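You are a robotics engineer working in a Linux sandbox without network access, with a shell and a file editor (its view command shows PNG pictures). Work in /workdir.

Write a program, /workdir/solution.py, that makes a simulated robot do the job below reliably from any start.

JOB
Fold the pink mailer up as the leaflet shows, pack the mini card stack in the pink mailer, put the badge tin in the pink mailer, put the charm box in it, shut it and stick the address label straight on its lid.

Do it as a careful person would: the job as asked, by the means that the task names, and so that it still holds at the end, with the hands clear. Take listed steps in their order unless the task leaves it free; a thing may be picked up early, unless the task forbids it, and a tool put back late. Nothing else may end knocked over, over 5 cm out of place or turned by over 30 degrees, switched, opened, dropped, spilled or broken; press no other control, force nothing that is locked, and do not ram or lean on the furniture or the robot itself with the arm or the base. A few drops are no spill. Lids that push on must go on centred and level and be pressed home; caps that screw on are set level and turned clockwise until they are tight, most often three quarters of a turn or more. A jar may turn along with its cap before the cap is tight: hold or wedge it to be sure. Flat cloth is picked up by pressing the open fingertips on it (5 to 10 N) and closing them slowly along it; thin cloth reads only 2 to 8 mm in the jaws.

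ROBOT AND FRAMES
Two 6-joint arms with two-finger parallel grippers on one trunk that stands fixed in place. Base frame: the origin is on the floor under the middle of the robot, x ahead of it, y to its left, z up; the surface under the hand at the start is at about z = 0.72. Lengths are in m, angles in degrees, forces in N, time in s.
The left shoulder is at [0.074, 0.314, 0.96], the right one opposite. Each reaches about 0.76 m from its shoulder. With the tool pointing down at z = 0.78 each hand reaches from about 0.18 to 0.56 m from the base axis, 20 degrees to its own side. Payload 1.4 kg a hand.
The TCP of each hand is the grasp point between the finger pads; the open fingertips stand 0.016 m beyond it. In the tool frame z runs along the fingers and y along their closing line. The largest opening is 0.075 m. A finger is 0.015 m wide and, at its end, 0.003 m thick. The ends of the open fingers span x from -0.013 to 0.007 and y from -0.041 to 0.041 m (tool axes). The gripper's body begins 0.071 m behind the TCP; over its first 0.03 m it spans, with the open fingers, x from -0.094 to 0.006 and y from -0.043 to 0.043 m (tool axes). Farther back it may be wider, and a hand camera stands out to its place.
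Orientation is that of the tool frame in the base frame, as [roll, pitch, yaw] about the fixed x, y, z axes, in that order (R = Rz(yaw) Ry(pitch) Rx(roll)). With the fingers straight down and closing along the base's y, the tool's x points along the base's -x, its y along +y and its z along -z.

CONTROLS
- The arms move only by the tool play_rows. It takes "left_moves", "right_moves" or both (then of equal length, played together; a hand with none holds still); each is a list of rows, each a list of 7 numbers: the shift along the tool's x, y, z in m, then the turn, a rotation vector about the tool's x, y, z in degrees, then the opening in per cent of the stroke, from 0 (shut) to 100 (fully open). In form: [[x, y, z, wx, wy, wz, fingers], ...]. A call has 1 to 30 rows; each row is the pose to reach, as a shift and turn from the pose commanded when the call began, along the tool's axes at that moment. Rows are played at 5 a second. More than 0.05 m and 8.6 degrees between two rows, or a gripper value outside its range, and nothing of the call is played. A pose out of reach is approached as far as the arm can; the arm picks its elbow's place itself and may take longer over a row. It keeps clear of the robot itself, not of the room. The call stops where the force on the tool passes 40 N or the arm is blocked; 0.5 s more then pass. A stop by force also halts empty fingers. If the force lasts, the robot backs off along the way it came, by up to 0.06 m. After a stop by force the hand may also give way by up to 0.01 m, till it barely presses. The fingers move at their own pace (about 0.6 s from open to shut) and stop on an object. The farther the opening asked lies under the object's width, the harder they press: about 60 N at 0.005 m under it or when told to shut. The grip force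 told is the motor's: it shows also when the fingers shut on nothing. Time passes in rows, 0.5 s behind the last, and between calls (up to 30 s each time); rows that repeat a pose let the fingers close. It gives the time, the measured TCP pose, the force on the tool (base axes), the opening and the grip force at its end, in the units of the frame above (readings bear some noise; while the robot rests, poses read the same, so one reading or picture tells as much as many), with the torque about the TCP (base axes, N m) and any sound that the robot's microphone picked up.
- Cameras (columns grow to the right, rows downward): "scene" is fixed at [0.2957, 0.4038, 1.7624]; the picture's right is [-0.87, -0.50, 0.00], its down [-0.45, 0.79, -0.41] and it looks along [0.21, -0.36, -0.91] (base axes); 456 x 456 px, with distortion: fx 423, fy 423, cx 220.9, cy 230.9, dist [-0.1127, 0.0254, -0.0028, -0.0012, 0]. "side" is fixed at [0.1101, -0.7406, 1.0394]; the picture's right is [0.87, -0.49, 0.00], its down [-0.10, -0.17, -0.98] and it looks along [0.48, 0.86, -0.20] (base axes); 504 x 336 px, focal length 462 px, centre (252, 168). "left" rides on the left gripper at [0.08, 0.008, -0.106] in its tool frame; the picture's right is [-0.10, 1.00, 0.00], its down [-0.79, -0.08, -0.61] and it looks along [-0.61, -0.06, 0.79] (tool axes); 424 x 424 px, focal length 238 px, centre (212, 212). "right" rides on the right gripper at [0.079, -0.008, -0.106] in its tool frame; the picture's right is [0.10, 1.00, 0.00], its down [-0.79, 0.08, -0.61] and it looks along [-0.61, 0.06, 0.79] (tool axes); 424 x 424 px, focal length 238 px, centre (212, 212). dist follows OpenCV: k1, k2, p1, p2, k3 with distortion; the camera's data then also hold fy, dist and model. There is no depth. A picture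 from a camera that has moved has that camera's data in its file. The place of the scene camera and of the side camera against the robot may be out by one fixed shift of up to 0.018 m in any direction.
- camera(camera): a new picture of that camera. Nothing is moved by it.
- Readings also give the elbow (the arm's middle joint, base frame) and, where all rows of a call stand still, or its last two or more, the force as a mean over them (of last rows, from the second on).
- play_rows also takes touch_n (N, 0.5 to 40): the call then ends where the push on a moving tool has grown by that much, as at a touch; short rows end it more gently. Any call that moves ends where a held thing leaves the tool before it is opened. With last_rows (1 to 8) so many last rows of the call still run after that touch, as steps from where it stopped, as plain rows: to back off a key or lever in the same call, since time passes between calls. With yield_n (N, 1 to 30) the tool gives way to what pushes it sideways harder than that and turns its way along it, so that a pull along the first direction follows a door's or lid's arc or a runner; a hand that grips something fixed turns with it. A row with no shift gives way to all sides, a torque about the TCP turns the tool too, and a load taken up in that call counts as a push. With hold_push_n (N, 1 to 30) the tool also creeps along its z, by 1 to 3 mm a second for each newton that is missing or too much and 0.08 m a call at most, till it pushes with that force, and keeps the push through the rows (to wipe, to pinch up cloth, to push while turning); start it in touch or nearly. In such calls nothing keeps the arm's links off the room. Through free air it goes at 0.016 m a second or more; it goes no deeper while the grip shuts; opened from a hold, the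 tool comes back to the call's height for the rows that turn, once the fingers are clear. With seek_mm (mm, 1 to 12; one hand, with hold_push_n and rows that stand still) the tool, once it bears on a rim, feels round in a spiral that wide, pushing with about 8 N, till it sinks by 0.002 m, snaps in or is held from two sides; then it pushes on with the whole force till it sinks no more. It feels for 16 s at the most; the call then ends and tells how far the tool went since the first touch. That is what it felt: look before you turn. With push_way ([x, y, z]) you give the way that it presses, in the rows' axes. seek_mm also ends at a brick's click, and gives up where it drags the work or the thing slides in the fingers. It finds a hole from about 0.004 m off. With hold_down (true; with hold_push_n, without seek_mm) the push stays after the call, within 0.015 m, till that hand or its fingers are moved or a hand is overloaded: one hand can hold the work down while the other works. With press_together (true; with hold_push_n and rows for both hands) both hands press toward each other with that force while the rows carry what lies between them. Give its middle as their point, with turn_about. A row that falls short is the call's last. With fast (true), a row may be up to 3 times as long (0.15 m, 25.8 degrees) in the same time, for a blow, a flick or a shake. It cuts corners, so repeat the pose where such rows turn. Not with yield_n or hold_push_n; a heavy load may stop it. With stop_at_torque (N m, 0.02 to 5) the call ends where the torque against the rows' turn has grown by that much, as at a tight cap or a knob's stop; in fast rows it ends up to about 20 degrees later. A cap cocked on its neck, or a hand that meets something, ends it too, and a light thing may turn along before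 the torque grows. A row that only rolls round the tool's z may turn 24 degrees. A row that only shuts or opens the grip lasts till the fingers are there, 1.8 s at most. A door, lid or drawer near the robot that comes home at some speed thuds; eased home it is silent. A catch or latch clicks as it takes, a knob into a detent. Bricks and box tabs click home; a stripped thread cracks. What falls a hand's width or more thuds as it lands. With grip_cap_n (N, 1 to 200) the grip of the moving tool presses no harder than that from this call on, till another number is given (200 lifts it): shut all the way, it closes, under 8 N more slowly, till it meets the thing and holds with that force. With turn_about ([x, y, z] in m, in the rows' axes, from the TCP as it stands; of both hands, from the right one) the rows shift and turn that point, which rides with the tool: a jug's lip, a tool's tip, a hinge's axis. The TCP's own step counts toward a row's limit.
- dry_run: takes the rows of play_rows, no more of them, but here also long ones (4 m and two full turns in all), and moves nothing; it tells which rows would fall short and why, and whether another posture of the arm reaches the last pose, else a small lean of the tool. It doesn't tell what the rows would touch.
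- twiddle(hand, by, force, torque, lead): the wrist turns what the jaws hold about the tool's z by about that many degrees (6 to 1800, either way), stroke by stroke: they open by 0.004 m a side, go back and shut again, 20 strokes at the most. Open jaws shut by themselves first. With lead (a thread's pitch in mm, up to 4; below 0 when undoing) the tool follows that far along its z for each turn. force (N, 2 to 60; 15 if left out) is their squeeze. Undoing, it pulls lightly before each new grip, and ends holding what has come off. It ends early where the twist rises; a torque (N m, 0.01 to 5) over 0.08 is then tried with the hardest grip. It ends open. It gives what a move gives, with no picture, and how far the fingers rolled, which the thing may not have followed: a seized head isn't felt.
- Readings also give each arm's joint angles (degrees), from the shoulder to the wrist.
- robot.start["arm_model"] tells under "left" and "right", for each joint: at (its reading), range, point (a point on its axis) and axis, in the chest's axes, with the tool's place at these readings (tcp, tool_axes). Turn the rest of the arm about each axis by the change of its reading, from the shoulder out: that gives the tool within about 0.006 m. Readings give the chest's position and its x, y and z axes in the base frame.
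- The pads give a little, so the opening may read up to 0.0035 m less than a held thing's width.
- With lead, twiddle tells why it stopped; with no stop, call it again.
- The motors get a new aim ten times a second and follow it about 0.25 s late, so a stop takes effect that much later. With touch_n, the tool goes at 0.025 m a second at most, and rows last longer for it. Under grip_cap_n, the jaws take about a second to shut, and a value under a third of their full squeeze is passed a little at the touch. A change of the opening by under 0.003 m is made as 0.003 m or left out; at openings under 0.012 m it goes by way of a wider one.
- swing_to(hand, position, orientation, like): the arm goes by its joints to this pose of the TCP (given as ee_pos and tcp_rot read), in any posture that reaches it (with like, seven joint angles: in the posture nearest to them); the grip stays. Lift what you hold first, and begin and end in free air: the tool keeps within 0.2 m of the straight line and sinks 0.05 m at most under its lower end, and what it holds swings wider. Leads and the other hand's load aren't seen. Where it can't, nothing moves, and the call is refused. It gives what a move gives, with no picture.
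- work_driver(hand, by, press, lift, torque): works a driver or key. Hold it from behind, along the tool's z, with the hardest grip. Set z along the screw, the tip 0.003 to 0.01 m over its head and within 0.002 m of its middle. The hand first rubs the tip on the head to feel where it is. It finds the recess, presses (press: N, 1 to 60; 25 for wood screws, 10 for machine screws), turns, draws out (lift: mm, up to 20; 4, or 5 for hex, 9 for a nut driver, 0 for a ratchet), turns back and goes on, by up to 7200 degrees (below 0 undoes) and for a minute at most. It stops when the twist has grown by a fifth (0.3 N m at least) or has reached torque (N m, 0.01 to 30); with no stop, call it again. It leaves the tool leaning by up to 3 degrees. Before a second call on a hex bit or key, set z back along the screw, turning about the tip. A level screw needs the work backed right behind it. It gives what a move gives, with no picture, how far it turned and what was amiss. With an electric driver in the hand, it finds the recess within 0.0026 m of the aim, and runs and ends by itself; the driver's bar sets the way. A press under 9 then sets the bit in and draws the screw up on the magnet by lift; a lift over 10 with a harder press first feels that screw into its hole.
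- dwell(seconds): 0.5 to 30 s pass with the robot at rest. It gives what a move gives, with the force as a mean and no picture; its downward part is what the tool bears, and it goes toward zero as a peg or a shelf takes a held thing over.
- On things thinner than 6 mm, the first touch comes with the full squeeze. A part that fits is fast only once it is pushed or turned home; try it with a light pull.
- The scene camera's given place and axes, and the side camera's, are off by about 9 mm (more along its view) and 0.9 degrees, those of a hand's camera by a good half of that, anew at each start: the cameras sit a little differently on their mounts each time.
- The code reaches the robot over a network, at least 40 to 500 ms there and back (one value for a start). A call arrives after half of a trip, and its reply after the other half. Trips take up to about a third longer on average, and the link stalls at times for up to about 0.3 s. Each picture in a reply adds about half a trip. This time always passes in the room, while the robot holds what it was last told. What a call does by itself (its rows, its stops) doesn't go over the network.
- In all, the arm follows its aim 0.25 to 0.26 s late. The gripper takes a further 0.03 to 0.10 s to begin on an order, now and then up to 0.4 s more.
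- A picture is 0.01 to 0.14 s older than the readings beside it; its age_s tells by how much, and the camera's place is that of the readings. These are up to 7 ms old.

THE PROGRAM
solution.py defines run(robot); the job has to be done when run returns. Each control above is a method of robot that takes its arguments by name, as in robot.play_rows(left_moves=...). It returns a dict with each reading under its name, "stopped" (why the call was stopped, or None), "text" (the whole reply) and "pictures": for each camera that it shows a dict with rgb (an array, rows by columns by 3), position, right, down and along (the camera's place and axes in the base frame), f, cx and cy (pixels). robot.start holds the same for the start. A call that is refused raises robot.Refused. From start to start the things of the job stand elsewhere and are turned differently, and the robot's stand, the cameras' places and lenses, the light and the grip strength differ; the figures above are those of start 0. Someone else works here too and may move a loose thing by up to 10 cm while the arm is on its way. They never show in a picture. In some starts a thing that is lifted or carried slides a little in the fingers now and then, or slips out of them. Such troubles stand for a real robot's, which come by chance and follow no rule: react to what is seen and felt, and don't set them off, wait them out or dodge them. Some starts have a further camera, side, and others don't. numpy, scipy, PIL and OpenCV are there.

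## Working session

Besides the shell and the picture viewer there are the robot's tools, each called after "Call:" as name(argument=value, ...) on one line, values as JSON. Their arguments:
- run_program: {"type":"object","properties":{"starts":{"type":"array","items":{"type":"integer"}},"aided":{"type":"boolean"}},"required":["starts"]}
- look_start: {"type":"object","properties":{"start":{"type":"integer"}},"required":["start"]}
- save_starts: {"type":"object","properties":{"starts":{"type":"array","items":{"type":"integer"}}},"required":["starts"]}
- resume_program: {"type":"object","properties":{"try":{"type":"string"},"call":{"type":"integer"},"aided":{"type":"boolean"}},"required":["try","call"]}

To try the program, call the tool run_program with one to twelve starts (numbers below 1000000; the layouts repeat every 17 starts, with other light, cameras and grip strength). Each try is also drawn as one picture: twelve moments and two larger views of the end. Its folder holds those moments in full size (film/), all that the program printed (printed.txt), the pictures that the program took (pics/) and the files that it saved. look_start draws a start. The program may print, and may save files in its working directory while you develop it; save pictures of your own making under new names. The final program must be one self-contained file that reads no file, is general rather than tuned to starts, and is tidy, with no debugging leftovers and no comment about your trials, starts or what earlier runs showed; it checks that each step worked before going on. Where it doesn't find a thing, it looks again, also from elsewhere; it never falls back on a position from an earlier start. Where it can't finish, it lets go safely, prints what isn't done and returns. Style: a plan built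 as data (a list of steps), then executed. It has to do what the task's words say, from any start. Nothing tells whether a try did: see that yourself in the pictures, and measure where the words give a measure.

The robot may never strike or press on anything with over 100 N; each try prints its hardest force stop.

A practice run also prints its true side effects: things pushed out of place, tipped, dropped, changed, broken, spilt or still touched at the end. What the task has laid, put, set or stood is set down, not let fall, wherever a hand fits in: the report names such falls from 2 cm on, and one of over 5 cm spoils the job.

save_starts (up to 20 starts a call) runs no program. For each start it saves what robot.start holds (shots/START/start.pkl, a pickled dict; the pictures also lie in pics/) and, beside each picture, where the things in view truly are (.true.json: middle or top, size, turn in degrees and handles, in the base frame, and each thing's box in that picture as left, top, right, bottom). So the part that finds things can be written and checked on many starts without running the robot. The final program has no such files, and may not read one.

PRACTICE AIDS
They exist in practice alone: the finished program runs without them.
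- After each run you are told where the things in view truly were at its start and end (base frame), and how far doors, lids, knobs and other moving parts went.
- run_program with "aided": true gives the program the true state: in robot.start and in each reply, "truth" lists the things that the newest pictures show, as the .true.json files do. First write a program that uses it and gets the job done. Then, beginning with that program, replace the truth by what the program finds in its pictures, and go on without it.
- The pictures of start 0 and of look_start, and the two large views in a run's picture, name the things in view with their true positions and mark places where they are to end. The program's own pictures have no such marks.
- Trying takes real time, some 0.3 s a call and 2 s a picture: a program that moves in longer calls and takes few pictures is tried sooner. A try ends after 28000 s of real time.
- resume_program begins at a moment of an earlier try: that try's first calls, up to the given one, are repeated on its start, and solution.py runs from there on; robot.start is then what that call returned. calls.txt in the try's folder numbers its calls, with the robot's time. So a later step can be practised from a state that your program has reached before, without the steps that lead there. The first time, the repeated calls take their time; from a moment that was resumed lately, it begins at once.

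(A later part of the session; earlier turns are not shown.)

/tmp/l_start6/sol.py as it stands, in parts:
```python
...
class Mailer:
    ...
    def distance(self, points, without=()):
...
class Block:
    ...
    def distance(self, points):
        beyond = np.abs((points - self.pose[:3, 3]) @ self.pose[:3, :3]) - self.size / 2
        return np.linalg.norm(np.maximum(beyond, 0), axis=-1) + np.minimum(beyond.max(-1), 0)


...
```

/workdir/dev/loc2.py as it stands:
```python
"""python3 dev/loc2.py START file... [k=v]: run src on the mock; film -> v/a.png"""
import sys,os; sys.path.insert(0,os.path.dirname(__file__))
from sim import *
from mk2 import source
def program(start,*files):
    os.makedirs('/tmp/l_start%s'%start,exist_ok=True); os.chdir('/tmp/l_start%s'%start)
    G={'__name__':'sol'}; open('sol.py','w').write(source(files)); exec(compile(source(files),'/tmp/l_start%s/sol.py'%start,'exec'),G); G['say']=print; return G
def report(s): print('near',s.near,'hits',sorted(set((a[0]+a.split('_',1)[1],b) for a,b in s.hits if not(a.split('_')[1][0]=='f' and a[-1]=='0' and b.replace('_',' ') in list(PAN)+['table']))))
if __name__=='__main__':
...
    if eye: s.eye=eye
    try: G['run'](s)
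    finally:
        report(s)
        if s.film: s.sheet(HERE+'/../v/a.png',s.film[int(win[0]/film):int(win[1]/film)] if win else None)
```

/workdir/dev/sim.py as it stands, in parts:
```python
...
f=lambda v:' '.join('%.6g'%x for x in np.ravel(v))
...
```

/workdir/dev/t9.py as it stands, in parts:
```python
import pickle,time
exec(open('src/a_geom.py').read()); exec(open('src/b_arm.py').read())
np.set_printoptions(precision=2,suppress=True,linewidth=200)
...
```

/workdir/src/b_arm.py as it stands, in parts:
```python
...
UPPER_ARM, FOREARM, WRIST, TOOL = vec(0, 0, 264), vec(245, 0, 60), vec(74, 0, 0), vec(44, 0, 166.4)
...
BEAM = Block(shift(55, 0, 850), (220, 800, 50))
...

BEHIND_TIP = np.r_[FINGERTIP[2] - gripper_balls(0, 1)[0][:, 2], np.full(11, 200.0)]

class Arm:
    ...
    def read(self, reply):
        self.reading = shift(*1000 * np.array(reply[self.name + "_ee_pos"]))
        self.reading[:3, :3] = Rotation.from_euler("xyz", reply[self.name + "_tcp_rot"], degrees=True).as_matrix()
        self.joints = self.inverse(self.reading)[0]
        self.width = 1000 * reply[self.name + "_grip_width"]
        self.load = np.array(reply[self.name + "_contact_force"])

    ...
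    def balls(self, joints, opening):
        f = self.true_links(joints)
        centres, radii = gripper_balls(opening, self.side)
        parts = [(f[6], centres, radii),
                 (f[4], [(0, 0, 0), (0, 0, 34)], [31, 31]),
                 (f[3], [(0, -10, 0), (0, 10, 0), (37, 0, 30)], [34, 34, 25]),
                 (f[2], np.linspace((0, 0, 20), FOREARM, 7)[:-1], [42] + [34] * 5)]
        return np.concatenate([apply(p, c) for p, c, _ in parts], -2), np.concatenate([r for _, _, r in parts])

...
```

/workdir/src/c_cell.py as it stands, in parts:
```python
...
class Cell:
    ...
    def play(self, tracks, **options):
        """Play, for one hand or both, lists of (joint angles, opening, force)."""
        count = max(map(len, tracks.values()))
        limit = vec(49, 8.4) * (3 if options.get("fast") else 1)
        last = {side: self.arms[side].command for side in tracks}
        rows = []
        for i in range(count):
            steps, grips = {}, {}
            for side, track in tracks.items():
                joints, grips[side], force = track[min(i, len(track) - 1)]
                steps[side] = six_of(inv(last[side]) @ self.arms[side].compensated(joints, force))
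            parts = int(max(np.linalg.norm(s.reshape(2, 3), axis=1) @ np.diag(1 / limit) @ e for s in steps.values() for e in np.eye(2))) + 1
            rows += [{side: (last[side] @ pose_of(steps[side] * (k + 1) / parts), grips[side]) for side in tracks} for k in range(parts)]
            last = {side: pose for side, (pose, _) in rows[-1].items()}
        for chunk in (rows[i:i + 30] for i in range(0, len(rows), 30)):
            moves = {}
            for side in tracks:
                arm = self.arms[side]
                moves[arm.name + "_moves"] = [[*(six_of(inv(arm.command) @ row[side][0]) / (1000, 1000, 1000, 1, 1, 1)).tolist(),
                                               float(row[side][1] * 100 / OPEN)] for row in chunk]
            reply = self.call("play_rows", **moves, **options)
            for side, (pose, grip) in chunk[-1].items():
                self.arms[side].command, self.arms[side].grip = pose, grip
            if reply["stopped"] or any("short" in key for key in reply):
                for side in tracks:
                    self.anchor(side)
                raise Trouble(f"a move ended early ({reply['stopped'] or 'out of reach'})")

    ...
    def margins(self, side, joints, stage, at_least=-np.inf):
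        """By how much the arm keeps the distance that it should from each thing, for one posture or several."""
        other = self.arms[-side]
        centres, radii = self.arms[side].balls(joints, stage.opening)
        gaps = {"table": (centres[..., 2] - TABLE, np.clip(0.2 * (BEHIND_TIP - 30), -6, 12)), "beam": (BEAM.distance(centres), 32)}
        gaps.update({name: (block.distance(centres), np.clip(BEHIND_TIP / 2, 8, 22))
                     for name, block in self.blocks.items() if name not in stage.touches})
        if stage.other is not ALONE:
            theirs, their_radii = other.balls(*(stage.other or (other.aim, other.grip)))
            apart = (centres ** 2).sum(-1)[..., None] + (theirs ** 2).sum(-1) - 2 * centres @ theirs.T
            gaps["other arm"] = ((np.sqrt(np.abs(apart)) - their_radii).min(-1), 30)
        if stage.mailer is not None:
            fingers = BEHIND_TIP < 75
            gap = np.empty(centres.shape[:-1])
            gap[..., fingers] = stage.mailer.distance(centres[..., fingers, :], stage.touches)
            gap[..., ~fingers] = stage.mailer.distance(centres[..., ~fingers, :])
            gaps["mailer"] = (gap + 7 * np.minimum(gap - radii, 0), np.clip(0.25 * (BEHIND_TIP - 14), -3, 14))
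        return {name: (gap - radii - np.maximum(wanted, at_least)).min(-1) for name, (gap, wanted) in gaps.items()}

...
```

```bash
cd /workdir && cat src/e_fold.py src/x_dev.py src/y3.py
```

```text
# ---------------------------------------------------------------- folding

ATTITUDES = np.concatenate([attitude(*grid(range(0, 360, 20), np.arange(count) * 360 / count, [lean]))
                            for lean, count in ((0, 1), (12, 6), (24, 12), (36, 16), (48, 18), (60, 22), (70, 24), (80, 24))])
UP = vec(0, 0, 1)


def settled(angle, seconds=0.0):
    """The angle that a crease springs back to after it was held at this one."""
    return max(angle - 7, 0) * (0.68 - 0.18 * np.exp(-seconds / 11))


def chain(side, outer=0.0, bend=0.0):
    """Hinge angles of a side's outer wall, wall top and inner wall."""
    return {f"{SIDE[side]} outer wall": outer, f"{SIDE[side]} wall top": bend / 2, f"{SIDE[side]} inner wall": bend / 2}


def fingertip(finger=0, opening=0.0):
    """The end of one finger (+1 or -1 along the closing line) or of both, in the tool's frame."""
    return FINGERTIP + vec(0, finger * (opening / 2 + 1.5), 0)


def touching(attitudes, mailer, panel, spot, face=-1, finger=0, opening=0.0):
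    """Poses in which a finger lies against a panel's outer (-1) or inner (+1) face with its tip at a spot.

    Also tells how far each tip stands off the face because the finger meets the panel's edge first.
    """
    frame = mailer.frames()[panel]
    poses = placed(attitudes, apply(frame, vec(*spot, 0)), fingertip(finger, opening))
    centres, radii = gripper_balls(opening, 0)
    own = (BEHIND_TIP[:len(radii)] < 65) & (finger * centres[:, 1] >= 0)
    local = apply(inv(frame) @ poses, centres[own])
    off = np.where(beside(panel, local) < radii[own] / 2, radii[own] - face * local[..., 2], 0).max(-1)
    return shift(*np.outer(face * frame[:3, 2], off + CARD / 2)) @ poses, off


def skimming(attitudes, point, finger=0, opening=0.0):
    """Poses with a fingertip over this point and the finger's lowest part at its height."""
    poses = placed(attitudes, point, fingertip(finger, opening))
    centres, radii = gripper_balls(opening, 0)
    end = (BEHIND_TIP[:len(radii)] < 12) & (finger * centres[:, 1] >= 0)
    return shift(z=point[2] - (apply(poses, centres[end])[..., 2] - radii[end]).min(-1)) @ poses


def aside(mailer, side, poses):
    """A cost that keeps a hand's body on its own side of the mailer."""
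    return -0.01 * side * apply(inv(mailer.pose) @ poses, vec(-30, 0, -130))[..., 1]


def pinning(mailer, side, panel, spots, opening):
    """Poses in which the fingertips pin a lying panel to the table, and what speaks against each."""
    if opening:
        fin, lean = grid(range(0, 360, 15), range(-50, 51, 10))
        attitudes = attitude(fin, fin, lean)
    else:
        attitudes = ATTITUDES[-ATTITUDES[:, 2, 2] > cos(50)]
    attitudes = flat_pose(0, 0, heading_of(mailer.pose), 0) @ attitudes
    down = np.concatenate([skimming(attitudes, mailer.point(panel, *spot, CARD / 2), 0, opening) for spot in spots])
    tips = apply(inv(mailer.frames()[panel]) @ down, [fingertip(finger, opening) for finger in (1, -1)])
    off = np.where(beside(panel, tips).max(1) > -9, np.inf, 0)
    return down, off + 3 * aside(mailer, side, down) + 8 * (1 + down[:, 2, 2])


def holding(cell, side, panel, spots, work=(), states=(), opening=0.0):
    """Where a hand can pin a panel to the table, out of the way of the other hand's coming work."""
    mailer = cell.mailer
    down, cost = pinning(mailer, side, panel, spots, opening)
    stages = [Stage(down, opening, mailer, (panel,), cost, other=ALONE), Stage(down @ shift(z=-40), opening, mailer, other=ALONE)]
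    stages += [Stage(down, opening, state, (panel,), other=ALONE) for state in states]
    stages += [Stage(down, opening, stage.mailer, (panel,), other=(cell.arms[-side].solve(stage.poses)[0], stage.opening))
               for stage in work]
    return cell.choose(side, stages)[0]


def hold(cell, side, stage, force=15.0):
    down = stage.poses
    cell.travel(side, down @ shift(z=-40), stage.opening)
    rows = cell.track(side, [Way(shift(z=8) @ down)], 12)
    rows += cell.track(side, [Way(down), Way(None, None, -force * UP)], 4, rows)
    cell.play({side: rows})


def lift_off(cell, side):
    """Take the push away and back off along the fingers."""
    cell.move(side, Way(None), Way(cell.arms[side].target @ shift(z=-40)), pace=15)


def crease(cell, side, hinge, approach, push, spots, seconds, held=180):
    """Push a panel round its hinge while the other hand holds the base, and ease it back."""
    mailer = cell.mailer
    work = cell.thread(side, approach + push)
    steadied = [stage for stage in work if stage.mailer.angles[hinge] <= held]
    hold(cell, -side, holding(cell, -side, "base", spots, steadied))
    cell.travel(side, work[0].poses, work[0].opening)
    cell.follow(side, work[1:len(approach)], pace=8)
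    cell.trace("in", side)
    cell.follow(side, steadied[len(approach):], pace=9)
    if len(steadied) < len(work):
        cell.mailer = steadied[-1].mailer
        cell.trace("held", side)
        lift_off(cell, -side)
        cell.park(-side)
        cell.follow(side, work[len(steadied):], pace=9)
    cell.wait(seconds)
    cell.trace("far", side, SIDE[side])
    rest = settled(work[-1].mailer.angles[hinge], seconds + 2)
    back = [stage for stage in work[:len(approach) - 1:-1] if stage.mailer.angles[hinge] > rest - 25]
    cell.follow(side, back[1:], pace=12)
    cell.mailer = mailer.folded({hinge: rest})


def gripping(frame, out, along, tilt, flip):
    """Poses that grip a panel at a spot, from its free edge, turned by `tilt` in its plane."""
    return frame @ shift(out, along) @ turn(2, tilt) @ turn(1, -90) @ turn(2, 90 * flip)


def between(start, goal, share):
    """A pose on the table part of the way from one to another."""
    return flat_pose(*(start + (goal - start) * share)[:2, 3], heading_of(start) + wrap(heading_of(goal) - heading_of(start)) * share)


def slide(cell, side, goal, force=6.0):
    """Press on the base with the open fingers and draw the mailer over the table."""
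    mailer = cell.mailer
    down, cost = pinning(mailer, side, "base", [(x, side * y) for x in (0, 25) for y in (0, 30)], 70)
    states = [mailer.folded({}, between(mailer.pose, goal, share)) for share in np.linspace(0, 1, 4)]
    stages = [Stage(state.pose @ inv(mailer.pose) @ down, 70, state, ("base",), cost / 4) for state in states]
    stages = cell.choose(side, stages + [Stage(stages[i].poses @ shift(z=-40), 70, states[i]) for i in (0, -1)])
    hold(cell, side, stages[0], force)
    cell.trace("down", side, "scene")
    cell.move(side, *[Way(stage.poses, None, -force * UP) for stage in stages[1:4]], pace=10)
    cell.trace("slid", side, "scene")
    lift_off(cell, side)
    cell.mailer = states[-1]


def prising(cell, side, panel, alongs, top, bent=None, faces=(0, 1, 2), shares=(0.4, 0.7, 1)):
    """Stages in which the side of the shut fingers presses on a lying panel's edge and takes it up by friction."""
    mailer, reach = cell.mailer, PANELS[panel].outline[:, 0].max()
    bent = bent or (lambda angle: {panel: angle})
    face, along, nod, share = grid(faces, alongs, range(-30, 31, 10), shares)
    face = face.astype(int)
    fin, lead, overhang = vec(0, 90, -90)[face], np.array([(6, 0, 16), (1, 3, 16), (1, -3, 16)], float)[face], vec(9, 0, 0)[face]
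    corner = vec(3, 6, 6)[face] * np.abs(sin(nod))
    cost = np.abs(nod) / 10 + 4 * (1 - share) + (face > 0)

    def stage(angle, beyond, height=0.0, push=0.0, down=0.0):
        state = mailer.folded(bent(angle))
        frame = state.frames()[panel]
        poses = (frame @ shift(reach + beyond, along, height + corner - CARD / 2) @ turn(1, (1 - share) * angle - overhang)
                 @ turn(0, nod) @ attitude(fin) @ shift(*-lead.T))
        return Stage(poses, 0, state, tuple(bent(0)), cost / 4, -push * frame[:3, 0] - down * UP, ALONE)

    return cell.choose(side, [stage(0, 13, 30), stage(0, 12, 6), stage(0, 10, 0, 0, 2), stage(0, 6, 0, 2, 2), stage(0, -1, 0, 9, 2)]
                       + [stage(angle, -1, 0, 8) for angle in np.linspace(1, top, 5)] + [stage(top, 14), stage(top, 14, 20)])


def prise(cell, side, work, seconds=2):
    cell.travel(side, work[0].poses, 0)
    cell.follow(side, work[1:2], pace=12)
    cell.follow(side, work[2:5], pace=4, rest=1)
    cell.trace("in", side)
    cell.follow(side, work[5:-2], pace=5, rest=5 * seconds)
    cell.trace("up", side, SIDE[side])
    cell.follow(side, work[-2:], pace=8)
    cell.trace("off", side, SIDE[side])


def paging(cell, side, top):
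    """Stages that take the lid by a wing and turn it over like a page."""
    mailer, wall, wing = cell.mailer, "back wall", f"{SIDE[side]} lid wing"
    tilt, flip, first, middle, last = grid(range(-40, 41, 10), (1, -1), (15, 25, 35), (0, 15, 30), (0, 15, 30))
    start = mailer.angles[wall]

    def stage(angle, opening=0.0, away=(0, 0, 0)):
        state = mailer.folded({wall: angle, "lid": 0})
        bend = first + (middle - first) * np.interp(angle, (20, 90), (0, 1)) + (last - middle) * np.interp(angle, (90, 130), (0, 1))
        poses = gripping(state.frames()["lid"] @ PANELS[wing].hinge @ turn(1, -bend), 36, -side * 56, side * tilt, flip)
        return Stage(shift(*mailer.pose[:3, :3] @ away) @ poses, opening, state, (wing, "lid"), bend / 30, other=ALONE)

    return cell.choose(side, [stage(start, 50, (0, side * 32, 25)), stage(start, 50, (0, side * 32, 0)), stage(start, 50)]
                       + [stage(angle) for angle in np.linspace(start, top, 10)])


def raise_back_wall(cell, side=LEFT, top=127):
    mailer = cell.mailer
    work = paging(cell, side, top)
    cell.travel(side, work[0].poses, 50)
    cell.follow(side, work[1:3])
    cell.trace("at", side, SIDE[side])
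    cell.move(side, Way(None, 0), rest=2)
    cell.trace("grip", side, "scene")
    for i in (4, 7, 10):
        cell.follow(side, work[i:i + 3], pace=12)
        cell.trace("turn", side, "scene")
    cell.wait(20)
    cell.trace("far", side, SIDE[side])
    cell.follow(side, work[-2:-5:-1], pace=14)
    cell.move(side, Way(None, 40), Way(cell.arms[side].target @ shift(z=-50)), pace=15)
    cell.mailer = mailer.folded({"back wall": settled(top, 22)})


def raise_front_wall(cell, side=RIGHT):
    """Get the fingertips under the front wall's edge and carry it over the base."""
    mailer, wall = cell.mailer, "front wall"
    attitudes = flat_pose(0, 0, heading_of(mailer.pose), 0) @ ATTITUDES
    tilt, y = mailer.angles[wall], side * 50
    edge = -HALF_DEPTH - 62.5 * cos(tilt)
    ramps = attitudes[attitudes[:, :3, 2] @ mailer.pose[:3, 0] > sin(30)]
    approach = [Stage(skimming(ramps, apply(mailer.pose, vec(edge + x, y, z))), 0, state, other=ALONE)
                for x, z, state in ((-18, 35, mailer), (-14, 1, mailer), (6, 1, mailer.folded({wall: tilt + 10})))]
    push = []
    for angle, out in ((tilt + 14, 53), (48, 50), (64, 47), (80, 45), (98, 45), (114, 45), (130, 45), (146, 45), (162, 45)):
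        state = mailer.folded({wall: angle})
        poses, off = touching(attitudes, state, wall, (out, -y))
        push.append(Stage(poses, 0, state, (), off ** 2 / 12 + aside(mailer, side, poses) + np.where(off > 16, np.inf, 0), other=ALONE))
    crease(cell, side, wall, approach, push, [(x, -side * y) for x in (0, 15, 30) for y in (45, 72)], 2, 115)


def fold_ear(cell, side, end):
    mailer, ear = cell.mailer, f"{SIDE[side]} {END[end]} ear"
    attitudes = flat_pose(0, 0, heading_of(mailer.pose), 0) @ ATTITUDES
    along, now = -side * end * 20, mailer.angles[ear]
    approach = [Stage(placed(attitudes, mailer.point(ear, out, along + up * np.sign(along), -depth)), 0, mailer, other=ALONE)
                for out, up, depth in ((42, 12, 28), (34, 0, 16))]
    push = []
    for angle in np.linspace(now + 10, 160, 8):
        state = mailer.folded({ear: angle})
        poses, off = touching(attitudes, state, ear, (32, along))
        push.append(Stage(poses, 0, state, (), off ** 2 / 12 + aside(mailer, side, poses) + np.where(off > 12, np.inf, 0), other=ALONE))
    crease(cell, side, ear, approach, push, [(x, -side * y) for x in (-15, 0, 15) for y in (25, 50)], 1)
# ---- development only
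import os, pickle, sys, time
np.set_printoptions(precision=1, suppress=True, linewidth=200)
OUT=open('out.txt','w')
def say(*a): print(*a,file=OUT); OUT.flush()
START=int(os.getcwd().split('start')[-1]) if 'start' in os.getcwd() else 0
CAL={6:{LEFT:[.2,.3,.3,2.9,-.1,1.8,17.6,2.9,-5,-.3,-.9,-.1],RIGHT:[-.9,.2,0,.9,-2,-2.8,3.9,2.9,-3.4,.1,-.8,-.2]}}
short=lambda n:''.join(w[0] for w in n.split())
LONG={short(n):n for n in PANELS}
def ang(**a): return {LONG[k]:v for k,v in a.items()}
class Dev(Cell):
    n=0; t=0
    def __init__(s,robot):
        s.mock=hasattr(robot,'snap'); s.truth={}; s.shots=[]
        if s.mock: globals().update(JOINT_SAG=np.zeros(6),JOINT_PLAY=np.zeros(6))
        Cell.__init__(s,robot); s.note(robot.start)
        if not s.mock and START%17 in CAL:
            for k in SIDE: s.arms[k].errors[:12]=CAL[START%17][k]
    def note(s,r):
        s.fresh=set()
        for t in r.get('truth') or []: n=t['name'].replace('pink mailer ',''); s.truth[n]=t; s.fresh.add(n)
        s.t=r.get('time_s',s.t)
    def call(s,c,**k):
        r=Cell.call(s,c,**k); s.n+=1; s.note(r)
        if TEXT: say('TEXT',s.n,[k for k in r if not k.startswith(('left_','right_'))],[l for l in r['text'].split('\n') if not l.startswith(('left_','right_','chest','time_s'))])
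        if r.get('sound'): say('   SOUND #%d'%s.n,r['sound'])
        if r.get('stopped') or any('short' in k for k in r): say('   STOP #%d'%s.n,r.get('stopped'),[r[k] for k in r if 'short' in k])
        return r
    def true_mailer(s):
        m=s.truth['pink mailer']; return Mailer(flat_pose(1000*m['centre'][0],1000*m['centre'][1],m['yaw']+90),{n:t['now'] for n,t in s.truth.items() if n in PANELS})
    def cheat(s,*cams):
        for c in cams: s.call('camera',camera=c)
        s.mailer=s.true_mailer()
        l=s.truth.get('address label')
        if l and 'feeder' not in s.blocks: s.blocks['feeder']=Block(flat_pose(1000*l['centre'][0],1000*l['centre'][1],l['yaw']+90)@shift(32,0,38),(144,118,76))
    def show(s,tag,side=None,cam=None,pt=FINGERTIP):
        if cam: s.call('camera',camera=cam)
        m=s.truth['pink mailer']; o=f'#{s.n} t{s.t:.0f} {tag}'
        if side:
            a=s.arms[side]; B=inv(s.mailer.pose); o+=f' tip{apply(B@a.pose,pt)} err{apply(B@a.pose,pt)-apply(B@a.target,pt)} F{B[:3,:3]@a.load} w{a.width:.1f}'
        say(o,'|',np.array(m['centre'])*1000,round(m['yaw']+90,1),m['tilt'],' '.join(f"{short(n)}{'' if n in s.fresh else '~'}={t['now']:.{0 if abs(t['now'])>9 else 1}f}" for n,t in s.truth.items() if 'now' in t and abs(t['now'])>.45))
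    def choose(s,side,stages): return s.planned(Cell.choose,side,stages)
    def thread(s,side,stages): return s.planned(Cell.thread,side,stages)
    def route(s,side,goal,opening):
        t=time.time(); r=Cell.route(s,side,goal,opening)
        if VERBOSE and time.time()-t>1.5: say(f'   route {SIDE[side]} {time.time()-t:.1f}s',len(r))
        return r
    def planned(s,f,side,stages):
        t=time.time()
        try: r=f(s,side,stages)
        except Trouble:
            say('   NO WAY',SIDE[side])
            for j,st in enumerate(stages):
                q,room=s.arms[side].solve(st.poses); k=(room>1)&np.isfinite(st.cost)
                if not k.any(): say('    ',j,'unreachable',room.max().round(1)); continue
                M=s.margins(side,q[k],st); w=np.min(list(M.values()),0); i=w.argmax(); say('    ',j,'reach',k.sum(),'free',(w>-12).sum(),{n:round(v[i]) for n,v in M.items() if v[i]<0})
            raise
        if VERBOSE:
            w={}; rooms=[]; A=[]
            for j,st in enumerate(r):
                q,room=s.arms[side].solve(st.poses); rooms.append(room)
                for n,v in s.margins(side,q,st).items():
                    if v<w.get(n,(-1,))[0]: w[n]=(round(float(v)),j)
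                R=(inv(flat_pose(0,0,heading_of(s.mailer.pose)))@st.poses)[:3,:3] if s.mailer else st.poses; tw,ln=atan(R[1,2],R[0,2]),np.degrees(np.arccos(np.clip(-R[2,2],-1,1))); U=inv(attitude(0,tw,ln))[:3,:3]@R
                a=f'{wrap(-atan(U[1,0],U[0,0])):.0f}/{tw:.0f}/{ln:.0f}'
                if VERBOSE>2: say('     ',j,q.round(0),room.round(0),a)
                if not A or A[-1]!=a: A.append(a)
            say(f'   {f.__name__} {SIDE[side]} {time.time()-t:.1f}s room {min(rooms):.0f}',w,' '.join(A if VERBOSE>1 else A[:1]+A[1:][-1:]))
        return r
    def observe(s,tag='',*a,**k):
        if not s.mock: s.call('camera',camera='scene')
        guess=s.mailer; true=s.true_mailer()
        s.mailer=Mailer(true.pose,{**(guess.angles if guess else {}),**{n:a for n,a in true.angles.items() if n in s.fresh}}); s.show(tag)
    def trace(s,tag,side=None,cam=None,pt=FINGERTIP):
        if VERBOSE: s.show(tag,side,None if s.mock else cam,pt)
VERBOSE=1; TEXT=0
def run(robot):
    c=Dev(robot); c.cheat(); S=RIGHT; F=(1,2); top={6:24,23:32,40:48,57:48}[START]; sh={6:0,23:.4,40:.2,57:0}[START]
    jobs=[('front wall',(-50,-25,25,50),min(top,40),None,(1,2),(sh,)),('right lid wing',(58,),top,None,F,(sh+.3,)),('right inner wall',(-28,28),top+10,lambda a:chain(RIGHT,0,a),F,(sh+.3,))]
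    c.park(LEFT); c.park(RIGHT)
    work=sum([prising(c,S,*j)[::4] for j in jobs],[])
    hold(c,-S,holding(c,-S,'base',[(x,y) for x in(0,20) for y in(30,45,60)],work,opening=50),22); c.observe('held')
    for j in jobs:
        c.mailer=c.true_mailer(); prise(c,S,prising(c,S,*j))
    c.park(S); c.observe('end')
```

```bash
cd /workdir && cat dev/m.sh dev/mk2.py dev/o.sh && ls dev
```

```text
#!/bin/bash
cd /workdir; python3 dev/loc2.py "$@" 2>&1 | grep -v '^  File\|^    [a-z~^]\|^ *[~^]\|^Traceback' | sed 's/ 721.4\]/]/; s/ 0\.0 / /' | cut -c1-${W:-230}
import sys,os
d=os.path.dirname(os.path.abspath(__file__))+'/../src/'
def source(extra): return '\n\n'.join(open(d+f).read() for f in sorted(x for x in os.listdir(d) if x[0]<'x' and x.endswith('.py'))+list(extra))
if __name__=='__main__': open(d+'../solution.py','w').write(source(sys.argv[1:]))
#!/bin/bash
# o.sh RUN [grep]
cd /workdir; for d in runs/$1_*; do echo "== $d"; grep -v 'choose\|thread' $d/out.txt | grep -E "${2:-.}" | sed 's/ 72[12]\.[0-9]\]/]/; s/ 0\.0 / /' | cut -c1-${W:-190}; done
arm.py
c1.py
c2.py
c3.py
c4.py
c5.py
c6.py
c7.py
c8.py
cal.pkl
cal2.pkl
e1.py
e10.py
e11.py
e12.py
e13.py
e14.py
e2.py
e3.py
e4.py
e5.py
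e6.py
e7.py
e8.py
e9.py
kin.py
lib0.py
lib1.py
lib2.py
lib3.py
loc.py
loc2.py
m.sh
mk.py
mk2.py
o.sh
p1.py
p2.py
plan.py
sim.py
t1.py
t2.py
t3.py
t4.py
t5.py
t6.py
t7.py
t8.py
t9.py
top.py
```

View /workdir/start0/pics/000_scene.png

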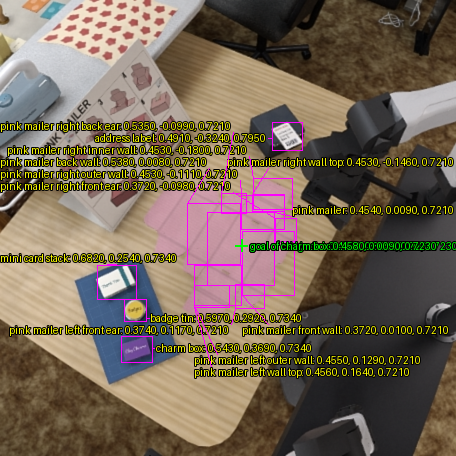

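```bash
cd /workdir && python3 - <<'E'
import re
p='src/b_arm.py'; s=open(p).read()
s=s.replace("np.full(11, 200.0)]","np.full(17, 200.0)]")
s=s.replace("""                 (f[2], np.linspace((0, 0, 20), FOREARM, 7)[:-1], [42] + [34] * 5)]""","""                 (f[2], np.linspace((0, 0, 20), FOREARM, 7)[:-1], [42] + [34] * 5),
                 (f[1], np.linspace((0, 0, 0), UPPER_ARM, 7)[:-1], [45] + [38] * 5)]""")
open(p,'w').write(s)
p='src/c_cell.py'; s=open(p).read()
s=s.replace("""any("short" in key for key in reply)""","""any("out of reach" in key for key in reply)""")
s=s.replace(""""beam": (BEAM.distance(centres), 32)}""",""""beam": (BEAM.distance(centres), BEAM_ROOM)}""")
open(p,'w').write(s)
p='src/b_arm.py'; s=open(p).read()
s=s.replace("np.full(17, 200.0)]\n","np.full(17, 200.0)]\nBEAM_ROOM = np.r_[np.full(len(BEHIND_TIP) - 6, 32.0), np.full(6, -np.inf)]\n")
open(p,'w').write(s)
p='src/c_cell.py'; s=open(p).read()
s=s.replace("np.maximum(wanted, at_least)","np.where(np.isfinite(wanted), np.maximum(wanted, at_least), wanted)")
open(p,'w').write(s)
p='src/x_dev.py'; s=open(p).read()
s=s.replace("any('short' in k for k in r)","any('out of reach' in k for k in r)").replace("if 'short' in k]","if 'out of reach' in k]")
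open(p,'w').write(s)
E
cat dev/loc2.py; cat dev/sim.py | head -150
```

```text
"""python3 dev/loc2.py START file... [k=v]: run src on the mock; film -> v/a.png"""
import sys,os; sys.path.insert(0,os.path.dirname(__file__))
from sim import *
from mk2 import source
def program(start,*files):
    os.makedirs('/tmp/l_start%s'%start,exist_ok=True); os.chdir('/tmp/l_start%s'%start)
    G={'__name__':'sol'}; open('sol.py','w').write(source(files)); exec(compile(source(files),'/tmp/l_start%s/sol.py'%start,'exec'),G); G['say']=print; return G
def report(s): print('near',s.near,'hits',sorted(set((a[0]+a.split('_',1)[1],b) for a,b in s.hits if not(a.split('_')[1][0]=='f' and a[-1]=='0' and b.replace('_',' ') in list(PAN)+['table']))))
if __name__=='__main__':
    kw={a.split('=')[0]:eval(a.split('=')[1]) for a in sys.argv if '=' in a}; film=kw.pop('film',1); eye=kw.pop('eye',None); win=kw.pop('win',None); over=kw.pop('G',{}); log=kw.pop('log',None)
    s=Sim(int(sys.argv[1])%17,**kw); G=program(sys.argv[1],*[a for a in sys.argv[2:] if '=' not in a]); G.update(over); s.filming=film; s.log=log
    if eye: s.eye=eye
    try: G['run'](s)
    finally:
        report(s)
        if s.film: s.sheet(HERE+'/../v/a.png',s.film[int(win[0]/film):int(win[1]/film)] if win else None)
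"""Local stand-in for the robot: my own rough model, for trying paths before the real simulator."""
import numpy as np, mujoco as mj, pickle, json, glob, cv2, sys, os, copy
from scipy.spatial.transform import Rotation as Rot
from scipy.spatial import ConvexHull
HERE=os.path.dirname(os.path.abspath(__file__))
exec(open(HERE+'/lib0.py').read().split('class Bot')[0]); exec(open(HERE+'/kin.py').read())
KP=np.array([80,80,80,20,20,20.]); KV=np.array([5,5,5,1.5,1.5,1.5]); DEAD=np.array([.27,.68,.42,.4,.5,.4])
STIFF=float(os.environ.get('STIFF',1)); SOLREF=float(os.environ.get('SOLREF',.005)); HEAVY=float(os.environ.get('HEAVY',8)); T=0.0029; H=('left','right'); DT=0.002
f=lambda v:' '.join('%.6g'%x for x in np.ravel(v))
def quat(R): return f(np.roll(Rot.from_matrix(R).as_quat(),1))
def truth_of(s):
    D={}
    for p in glob.glob(f'{HERE}/../shots/{s}/pics/*.true.json'):
        d=json.load(open(p))
        for t in (d if isinstance(d,list) else d.get('things',d)): D[t['name']]=t
    return D
def rect(a0,a1,w): return [(a0,-w),(a1,-w),(a1,w),(a0,w)]
# name: parent, hinge place in parent (u,v), turn of u axis, outline (u out from hinge, v along it) in mm, hinge length
def panels():
    P={'base':(None,(0,0),0,rect(-51.5,51.5,88.2),0)}
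    P['front wall']=('base',(-51.5,0),180,rect(0,62.5,84.9),170)
    P['back wall']=('base',(51.5,0),0,rect(0,63.3,84.9),170)
    P['lid']=('back wall',(63.3,0),0,rect(0,99.8,77.3),154)
    P['tuck flap']=('lid',(99.8,0),0,[(0,-72.5),(38.5,-72.5),(50.5,-67.5),(55.5,-55.5),(55.5,55.5),(50.5,67.5),(38.5,72.5),(0,72.5)],148)
    for n,s in(('left',1),('right',-1)):
        ear=[(0,3.3),(43,3.3),(47,7),(47,44.8),(21.2,59.7),(0,59.7)]
        P[n+' front ear']=('front wall',(0,-s*84.9),-s*90,[(u,s*v) for u,v in ear],58)
        P[n+' back ear']=('back wall',(0,s*84.9),s*90,[(u,-s*v) for u,v in ear],58)
        P[n+' outer wall']=('base',(0,s*88.25),s*90,rect(0,63,53),103)
        P[n+' wall top']=(n+' outer wall',(63,0),0,rect(0,7,49),100)
        P[n+' inner wall']=(n+' wall top',(7,0),0,[(0,-49),(60.4,-46),(60.4,46),(0,49)],96)
        P[n+' lid wing']=('lid',(0,s*77.3),s*90,[(u,-s*v) for u,v in[(0,.8),(12,5.4),(24,11.2),(38,23.6),(53.4,43.6),(53.4,73.3),(0,92.5)]],93)
    return P
PAN=panels()
def finger(sg):
    a=[(x,sg*y,0.016-h) for h,x,y in[(0,-.005,0),(0,.007,0),(0,-.005,.003),(0,.007,.003),(.041,-.031,0),(.041,-.031,.006),(.041,.007,0),(.041,.007,.0145)]]
    b=[(x,sg*y,0.016-h) for h,x,y in[(.041,-.031,0),(.041,-.031,.006),(.041,.007,0),(.041,.007,.0145),(.06,-.084,0),(.06,-.084,.005),(.07,-.094,0),(.07,-.094,.006),(.07,.007,0),(.07,.007,.022)]]
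    return a,b
def hands_model(ch,h):
    """Capsules (link index, a, b, radius) in the model's reference posture."""
    p=ch.pt; t=lambda *v: ch.tcp+ch.R0@A(*v); up=np.cross(ch.ax[2],p[3]-p[2]); up/=np.linalg.norm(up); up*=np.sign(up[2]); cy=.008 if h=='left' else -.008
    return [(1,p[1],p[2],.036),(2,p[2]+0.03*up,p[3],.033),(3,p[3]-.012*ch.ax[3],p[3]+.012*ch.ax[3],.033),(3,p[4]-.012*ch.ax[4],p[4]+.01*ch.ax[4],.031),(4,t(-.044,0,-.2),t(-.044,0,-.15),.03),(5,t(-.044,0,-.15),t(-.044,0,-.105),.03),(5,t(-.02,cy,-.125),t(.07,cy,-.112),.005),(5,t(.08,cy,-.106),t(.088,cy,-.115),.014)]
sh=lambda n:n[0]+n.split('_',1)[1] if '_f1' in n or '_f-' in n or '_cap' in n or 'rail' in n else ''.join(w[0] for w in n.split('_')) if '_' in n else n
class Refused(Exception): pass
class Sim:
    Refused=Refused
    def __init__(s,layout=6,pose=None,err=0,seed=0,mu_table=0.6,mu_card=0.4,mu_finger=1.0,items=True):
        s.S0=S=pickle.load(open(f'{HERE}/../shots/{layout}/start.pkl','rb')); s.T0=TR=truth_of(layout); s.rng=np.random.default_rng(seed)
        s.ch={h:Chain(S['arm_model'][h],np.array(S['chest position'])) for h in H}
        m=TR['pink mailer']; x,y,az=pose or (m['centre'][0],m['centre'][1],m['yaw']+90)
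        meshes=[]; s.col={}
        def mesh(n,v): meshes.append(f'<mesh name="{n}" vertex="{f(v)}"/>'); return n
        def body(n):
            par,(u,v),tn,poly,L=PAN[n]; k=n.replace(' ','_')
            g=mesh(k,[(a/1e3,b/1e3,z) for a,b in poly for z in(-T/2,T/2)])
            kids=''.join(body(c) for c in PAN if PAN[c][0]==n)
            geo=f'<geom name="{k}" class="card" type="mesh" mesh="{g}"/>'
            if len(poly)==4 and 'inner' not in n: geo=f'<geom name="{k}" class="card" type="box" pos="{(poly[0][0]+poly[1][0])/2e3} 0 0" size="{(poly[1][0]-poly[0][0])/2e3} {poly[2][1]/1e3} {T/2}"/>'
            if par is None: return f'<body name="{k}" pos="{x} {y} {0.72+T/2}" euler="0 0 {az}" gravcomp="{1-1/HEAVY}"><freejoint name="box"/>{geo}{kids}</body>'
            K=0.0017*57.3*L/100
            return f'<body name="{k}" pos="{u/1e3} {v/1e3} 0" euler="0 0 {tn}" gravcomp="{1-1/HEAVY}"><joint name="{k}" axis="0 -1 0" range="-30 174" stiffness="{K}" damping="{K*0.04}" frictionloss="{K/57.3}" armature="1e-5" solreffriction="0.004 1" solimpfriction="0.99 0.999 0.001"/>{geo}{kids}</body>'
        arms=''; act=''; eq=''
        for h in H:
            ch=s.ch[h]; caps=hands_model(ch,h); o=''; prev=np.zeros(3)
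            for i in range(6):
                o+=f'<body name="{h}{i}" pos="{f(ch.pt[i]-prev)}" gravcomp="1"><inertial pos="{f((ch.pt[min(i+1,5)]-ch.pt[i])/2)}" mass="{[.2,1.3,.9,.45,.35,.4][i]}" diaginertia=".002 .002 .002"/><joint name="{h}{i}" axis="{f(ch.ax[i])}" armature="{.032 if i<3 else .004}" frictionloss="{KP[i]*np.radians(DEAD[i])}" solimpfriction="0.99 0.999 0.001" solreffriction="0.004 1"/>'
                for j,(k,a,b,r) in enumerate(caps):
                    if k==i: o+=f'<geom name="{h}_cap{j}" class="arm" type="capsule" fromto="{f(a-ch.pt[i])} {f(b-ch.pt[i])}" size="{r}"/>'
                prev=ch.pt[i]; act+=f'<position joint="{h}{i}" kp="{KP[i]}" kv="{KV[i]}"/>'
            o+=f'<body name="{h}_tool" pos="{f(ch.tcp-prev)}" quat="{quat(ch.R0)}" gravcomp="1"><inertial pos="-.04 0 -.08" mass=".1" diaginertia="1e-4 1e-4 1e-4"/><geom name="{h}_rail" class="arm" type="mesh" mesh="{mesh(h+"rail",[(a,b,c) for a in(-.094,.006) for b in(-.043,.043) for c in(-.054,-.084)])}"/>'
            for sg in(1,-1):
                o+=f'<body name="{h}_f{sg}" gravcomp="1"><inertial pos="0 0 -.03" mass=".07" diaginertia="5e-5 5e-5 5e-5"/><joint name="{h}_f{sg}" type="slide" axis="0 {sg} 0" range="0 .0375" armature=".5"/>'+''.join(f'<geom name="{h}_f{sg}_{j}" class="arm" type="mesh" mesh="{mesh(f"{h}f{sg}{j}",v)}"/>' for j,v in enumerate(finger(sg)))+'</body>'
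            arms+=o+'</body>'*7
            eq+=f'<joint joint1="{h}_f1" joint2="{h}_f-1" solref=".004 1" solimp=".99 .999 .001"/>'
        for h in H: act+=f'<position name="{h}g" joint="{h}_f1" kp="48000" kv="400" forcerange="-120 120"/>'
        room='<geom name="table" class="room" type="box" pos=".65 0 .7" size=".6 .9 .02" rgba=".72 .6 .42 1"/><geom name="beam" class="room" type="box" pos=".055 0 .85" size=".11 .4 .025" rgba=".2 .2 .2 1"/>'
        if 'address label' in TR:
            l=TR['address label']; room+=f'<body pos="{f(l["centre"][:2])} .757" euler="0 0 {l["yaw"]+90}"><geom name="feeder" class="room" type="box" pos=".044 0 0" size=".06 .059 .037" rgba=".2 .22 .25 1"/><geom name="label" class="room" type="box" pos="0 0 .038" size=".039 .027 .0005" rgba="1 1 1 1"/></body>'
        s.items=[]
        for n,c in(('mini card stack','.9 .9 .85'),('badge tin','.9 .75 .1'),('charm box','.4 .2 .6')):
            if items and n in TR:
                t=TR[n]; z=np.array(t['size'])/2; s.items.append(n)
                g=f'type="cylinder" size="{z[0]} {z[2]}"' if 'tin' in n else f'type="box" size="{f(z)}"'
                room+=f'<geom class="room" type="box" pos="{f(t["centre"][:2])} .723" euler="0 0 {t["yaw"]}" size=".055 .05 .003" rgba=".15 .25 .45 1"/><body name="{n}" pos="{f(t["centre"])}" euler="0 0 {t["yaw"]}"><freejoint/><geom name="{n}" {g} mass=".04" contype="2" conaffinity="7" friction="{mu_card}" rgba="{c} 1"/></body>'
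        ex=''.join(f'<exclude body1="{a}" body2="{b}"/>' for a,b in[('back_wall','left_lid_wing'),('back_wall','right_lid_wing'),('left_outer_wall','left_inner_wall'),('right_outer_wall','right_inner_wall')])
        xml=f'''<mujoco><option timestep="{DT}" integrator="implicitfast" cone="elliptic" impratio="20"><flag multiccd="enable"/></option>
        <default><geom solref="{SOLREF} 1" solimp=".99 .999 .0003" condim="3"/>
        <default class="card"><geom density="{110*HEAVY}" contype="2" conaffinity="7" friction="{mu_card}" rgba=".88 .6 .7 1"/></default>
        <default class="room"><geom contype="1" conaffinity="6" friction="{mu_table}"/></default>
        <default class="arm"><geom contype="4" conaffinity="3" friction="{mu_finger} .005" condim="4" mass="0" rgba=".25 .25 .27 1"/></default></default>
        <worldbody>{room}{body('base')}{arms}</worldbody><asset>{''.join(meshes)}</asset><contact>{ex}</contact><equality>{eq}</equality><actuator>{act}</actuator></mujoco>'''
        s.m=M=mj.MjModel.from_xml_string(xml); s.d=D=mj.MjData(M)
        for n in PAN: M.body_invweight0[M.body(n.replace(' ','_')).id]*=STIFF
        s.hn=[n for n in PAN if n!='base']; s.hq=np.array([M.joint(n.replace(' ','_')).qposadr[0] for n in s.hn]); s.rest=np.zeros(len(s.hn))
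        s.qa={h:np.array([M.joint(f'{h}{i}').qposadr[0] for i in range(6)]) for h in H}
        s.off={h:s.rng.normal(size=6)*err*A(.3,.4,.6,1.2,1.2,1.5) for h in H}
        s.aim={h:s.ch[h].at.copy() for h in H}; s.flt={h:s.aim[h].copy() for h in H}; s.cmd={h:s.ch[h].fk(s.aim[h]) for h in H}; s.g={h:100. for h in H}; s.gf=dict(s.g); s.cap={h:60 for h in H}
        for h in H:
            D.qpos[s.qa[h]]=np.radians(s.off[h])
            for sg in(1,-1): D.joint(f'{h}_f{sg}').qpos=.0375
        s.latched=set(); s.hits={}; s.n=0; s.film=[]; s.filming=0; s.near={}; s.verbose=True; s.polys=None
        s.cams={c:{k:v for k,v in S['pictures'][c].items() if k!='rgb'} for c in('scene','side') if c in S['pictures']}
        s.step(0.1); s.start=s.reply(); s.start['arm_model']=S['arm_model']
    # state
    def snap(s): return pickle.dumps(({k:getattr(s,k) for k in('rest','aim','flt','cmd','g','gf','cap','latched','n')},s.d.qpos.copy(),s.d.qvel.copy(),s.d.time))
    def load(s,b):
        k,q,v,t=pickle.loads(b); s.__dict__.update(k); s.d.qpos[:]=q; s.d.qvel[:]=v; s.d.time=t; s.m.qpos_spring[s.hq]=np.radians(s.rest); mj.mj_forward(s.m,s.d); s.step(.02); s.start=s.reply(); s.start['arm_model']=s.S0['arm_model']
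    def set(s,**a):
        for n,v in a.items():
            i=[''.join(w[0] for w in x.split()) for x in s.hn].index(n); s.rest[i]=v; s.d.qpos[s.hq[i]]=np.radians(v)
        s.m.qpos_spring[s.hq]=np.radians(s.rest); mj.mj_forward(s.m,s.d)
    def q(s,h): return np.degrees(s.d.qpos[s.qa[h]])+s.ch[h].at-s.off[h]
    def ang(s): return dict(zip(s.hn,np.degrees(s.d.qpos[s.hq])))
    def step(s,t):
        M,D=s.m,s.d
        for _ in range(int(round(t/.02))):
            for k,h in enumerate(H):
                s.flt[h]+=(s.aim[h]-s.flt[h])*.12; D.ctrl[6*k:6*k+6]=np.radians(s.flt[h]-s.ch[h].at+s.off[h])
                s.gf[h]+=np.clip(s.g[h]-s.gf[h],-3.4 if s.gf[h]>20 else -1,3.4); D.ctrl[12+k]=s.gf[h]*.000375; M.actuator_forcerange[12+k,0]=-2*min(30,s.cap[h])
            th=np.degrees(D.qpos[s.hq]); r=s.rest
            r[:]=np.maximum(r,np.where(th>7,.5*(th-7),-99)); r+=np.maximum(0,np.where(th>7,.68*(th-7),-99)-r)*.02/11; r[:]=np.minimum(r,th+21)
            for n in('left','right'):
                i=[s.hn.index(n+x) for x in(' outer wall',' wall top',' inner wall')]
                if n not in s.latched and abs(th[i[0]]-90)<8 and th[i].sum()>266: s.latched.add(n); s.sound='click'
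                if n in s.latched: r[i]=90
            M.qpos_spring[s.hq]=np.radians(r); mj.mj_step(M,D,10)
            for g1,g2 in D.contact.geom[:D.ncon]:
                if M.geom_contype[g1]==4 or M.geom_contype[g2]==4:
                    a,b=(g1,g2) if M.geom_contype[g1]==4 else (g2,g1); s.hits[(M.geom(a).name,M.geom(b).name or 'mat')]=1
            if getattr(s,'log',None) and s.log[0]<D.time<s.log[1] and int(D.time/s.log[2]+1e-6)!=int((D.time-.02)/s.log[2]+1e-6):
                t=s.truth()[0]; print('  t%.1f'%D.time,(np.array(t['centre'])*1e3).round(0),round(t['yaw']+90),t['tilt'],' '.join(''.join(w[0] for w in n.split())+'=%.0f'%a for n,a in s.ang().items() if abs(a)>3),' '.join('%s:%s=%.0f'%(sh(a),sh(b),v) for (a,b),v in s.contacts().items()))
            if s.filming and int(D.time/s.filming+1e-6)!=int((D.time-.02)/s.filming+1e-6): s.film.append(s.view())
    def contacts(s,least=1):
        o={}; F=np.zeros(6)
        for i in range(s.d.ncon):
            mj.mj_contactForce(s.m,s.d,i,F); k=tuple(s.m.geom(g).name for g in s.d.contact.geom[i]); o[k]=o.get(k,0)+F[0]
        return {k:round(v,1) for k,v in o.items() if v>least}
    def wrench(s,h):
        J=s.ch[h].fk(s.q(h),True)[2]; return -np.linalg.lstsq(J.T,s.d.actuator_force[6*H.index(h):][:6],rcond=1e-3)[0]
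    def clearance(s):
        M=s.m; G={h:[i for i in range(M.ngeom) if M.geom(i).name.startswith(h) and M.geom_contype[i]==4] for h in H}; best=(1,'','')
        pairs=[(a,b) for a in G['left'] for b in G['right']]+[(a,M.geom('beam').id) for h in H for a in G[h] if 'cap0' not in M.geom(a).name]
        for a,b in pairs:
            if np.linalg.norm(s.d.geom_xpos[a]-s.d.geom_xpos[b])-M.geom_rbound[a]-M.geom_rbound[b]>.06: continue
            d=mj.mj_geomDistance(M,s.d,a,b,.1,None)
            if 0!=d<best[0]: best=(round(d,3),M.geom(a).name,M.geom(b).name)
        return best
    def truth(s):
        D=s.d; o=[]
        for n,k in[('pink mailer','base')]+[(n,n) for n in s.items]:
```

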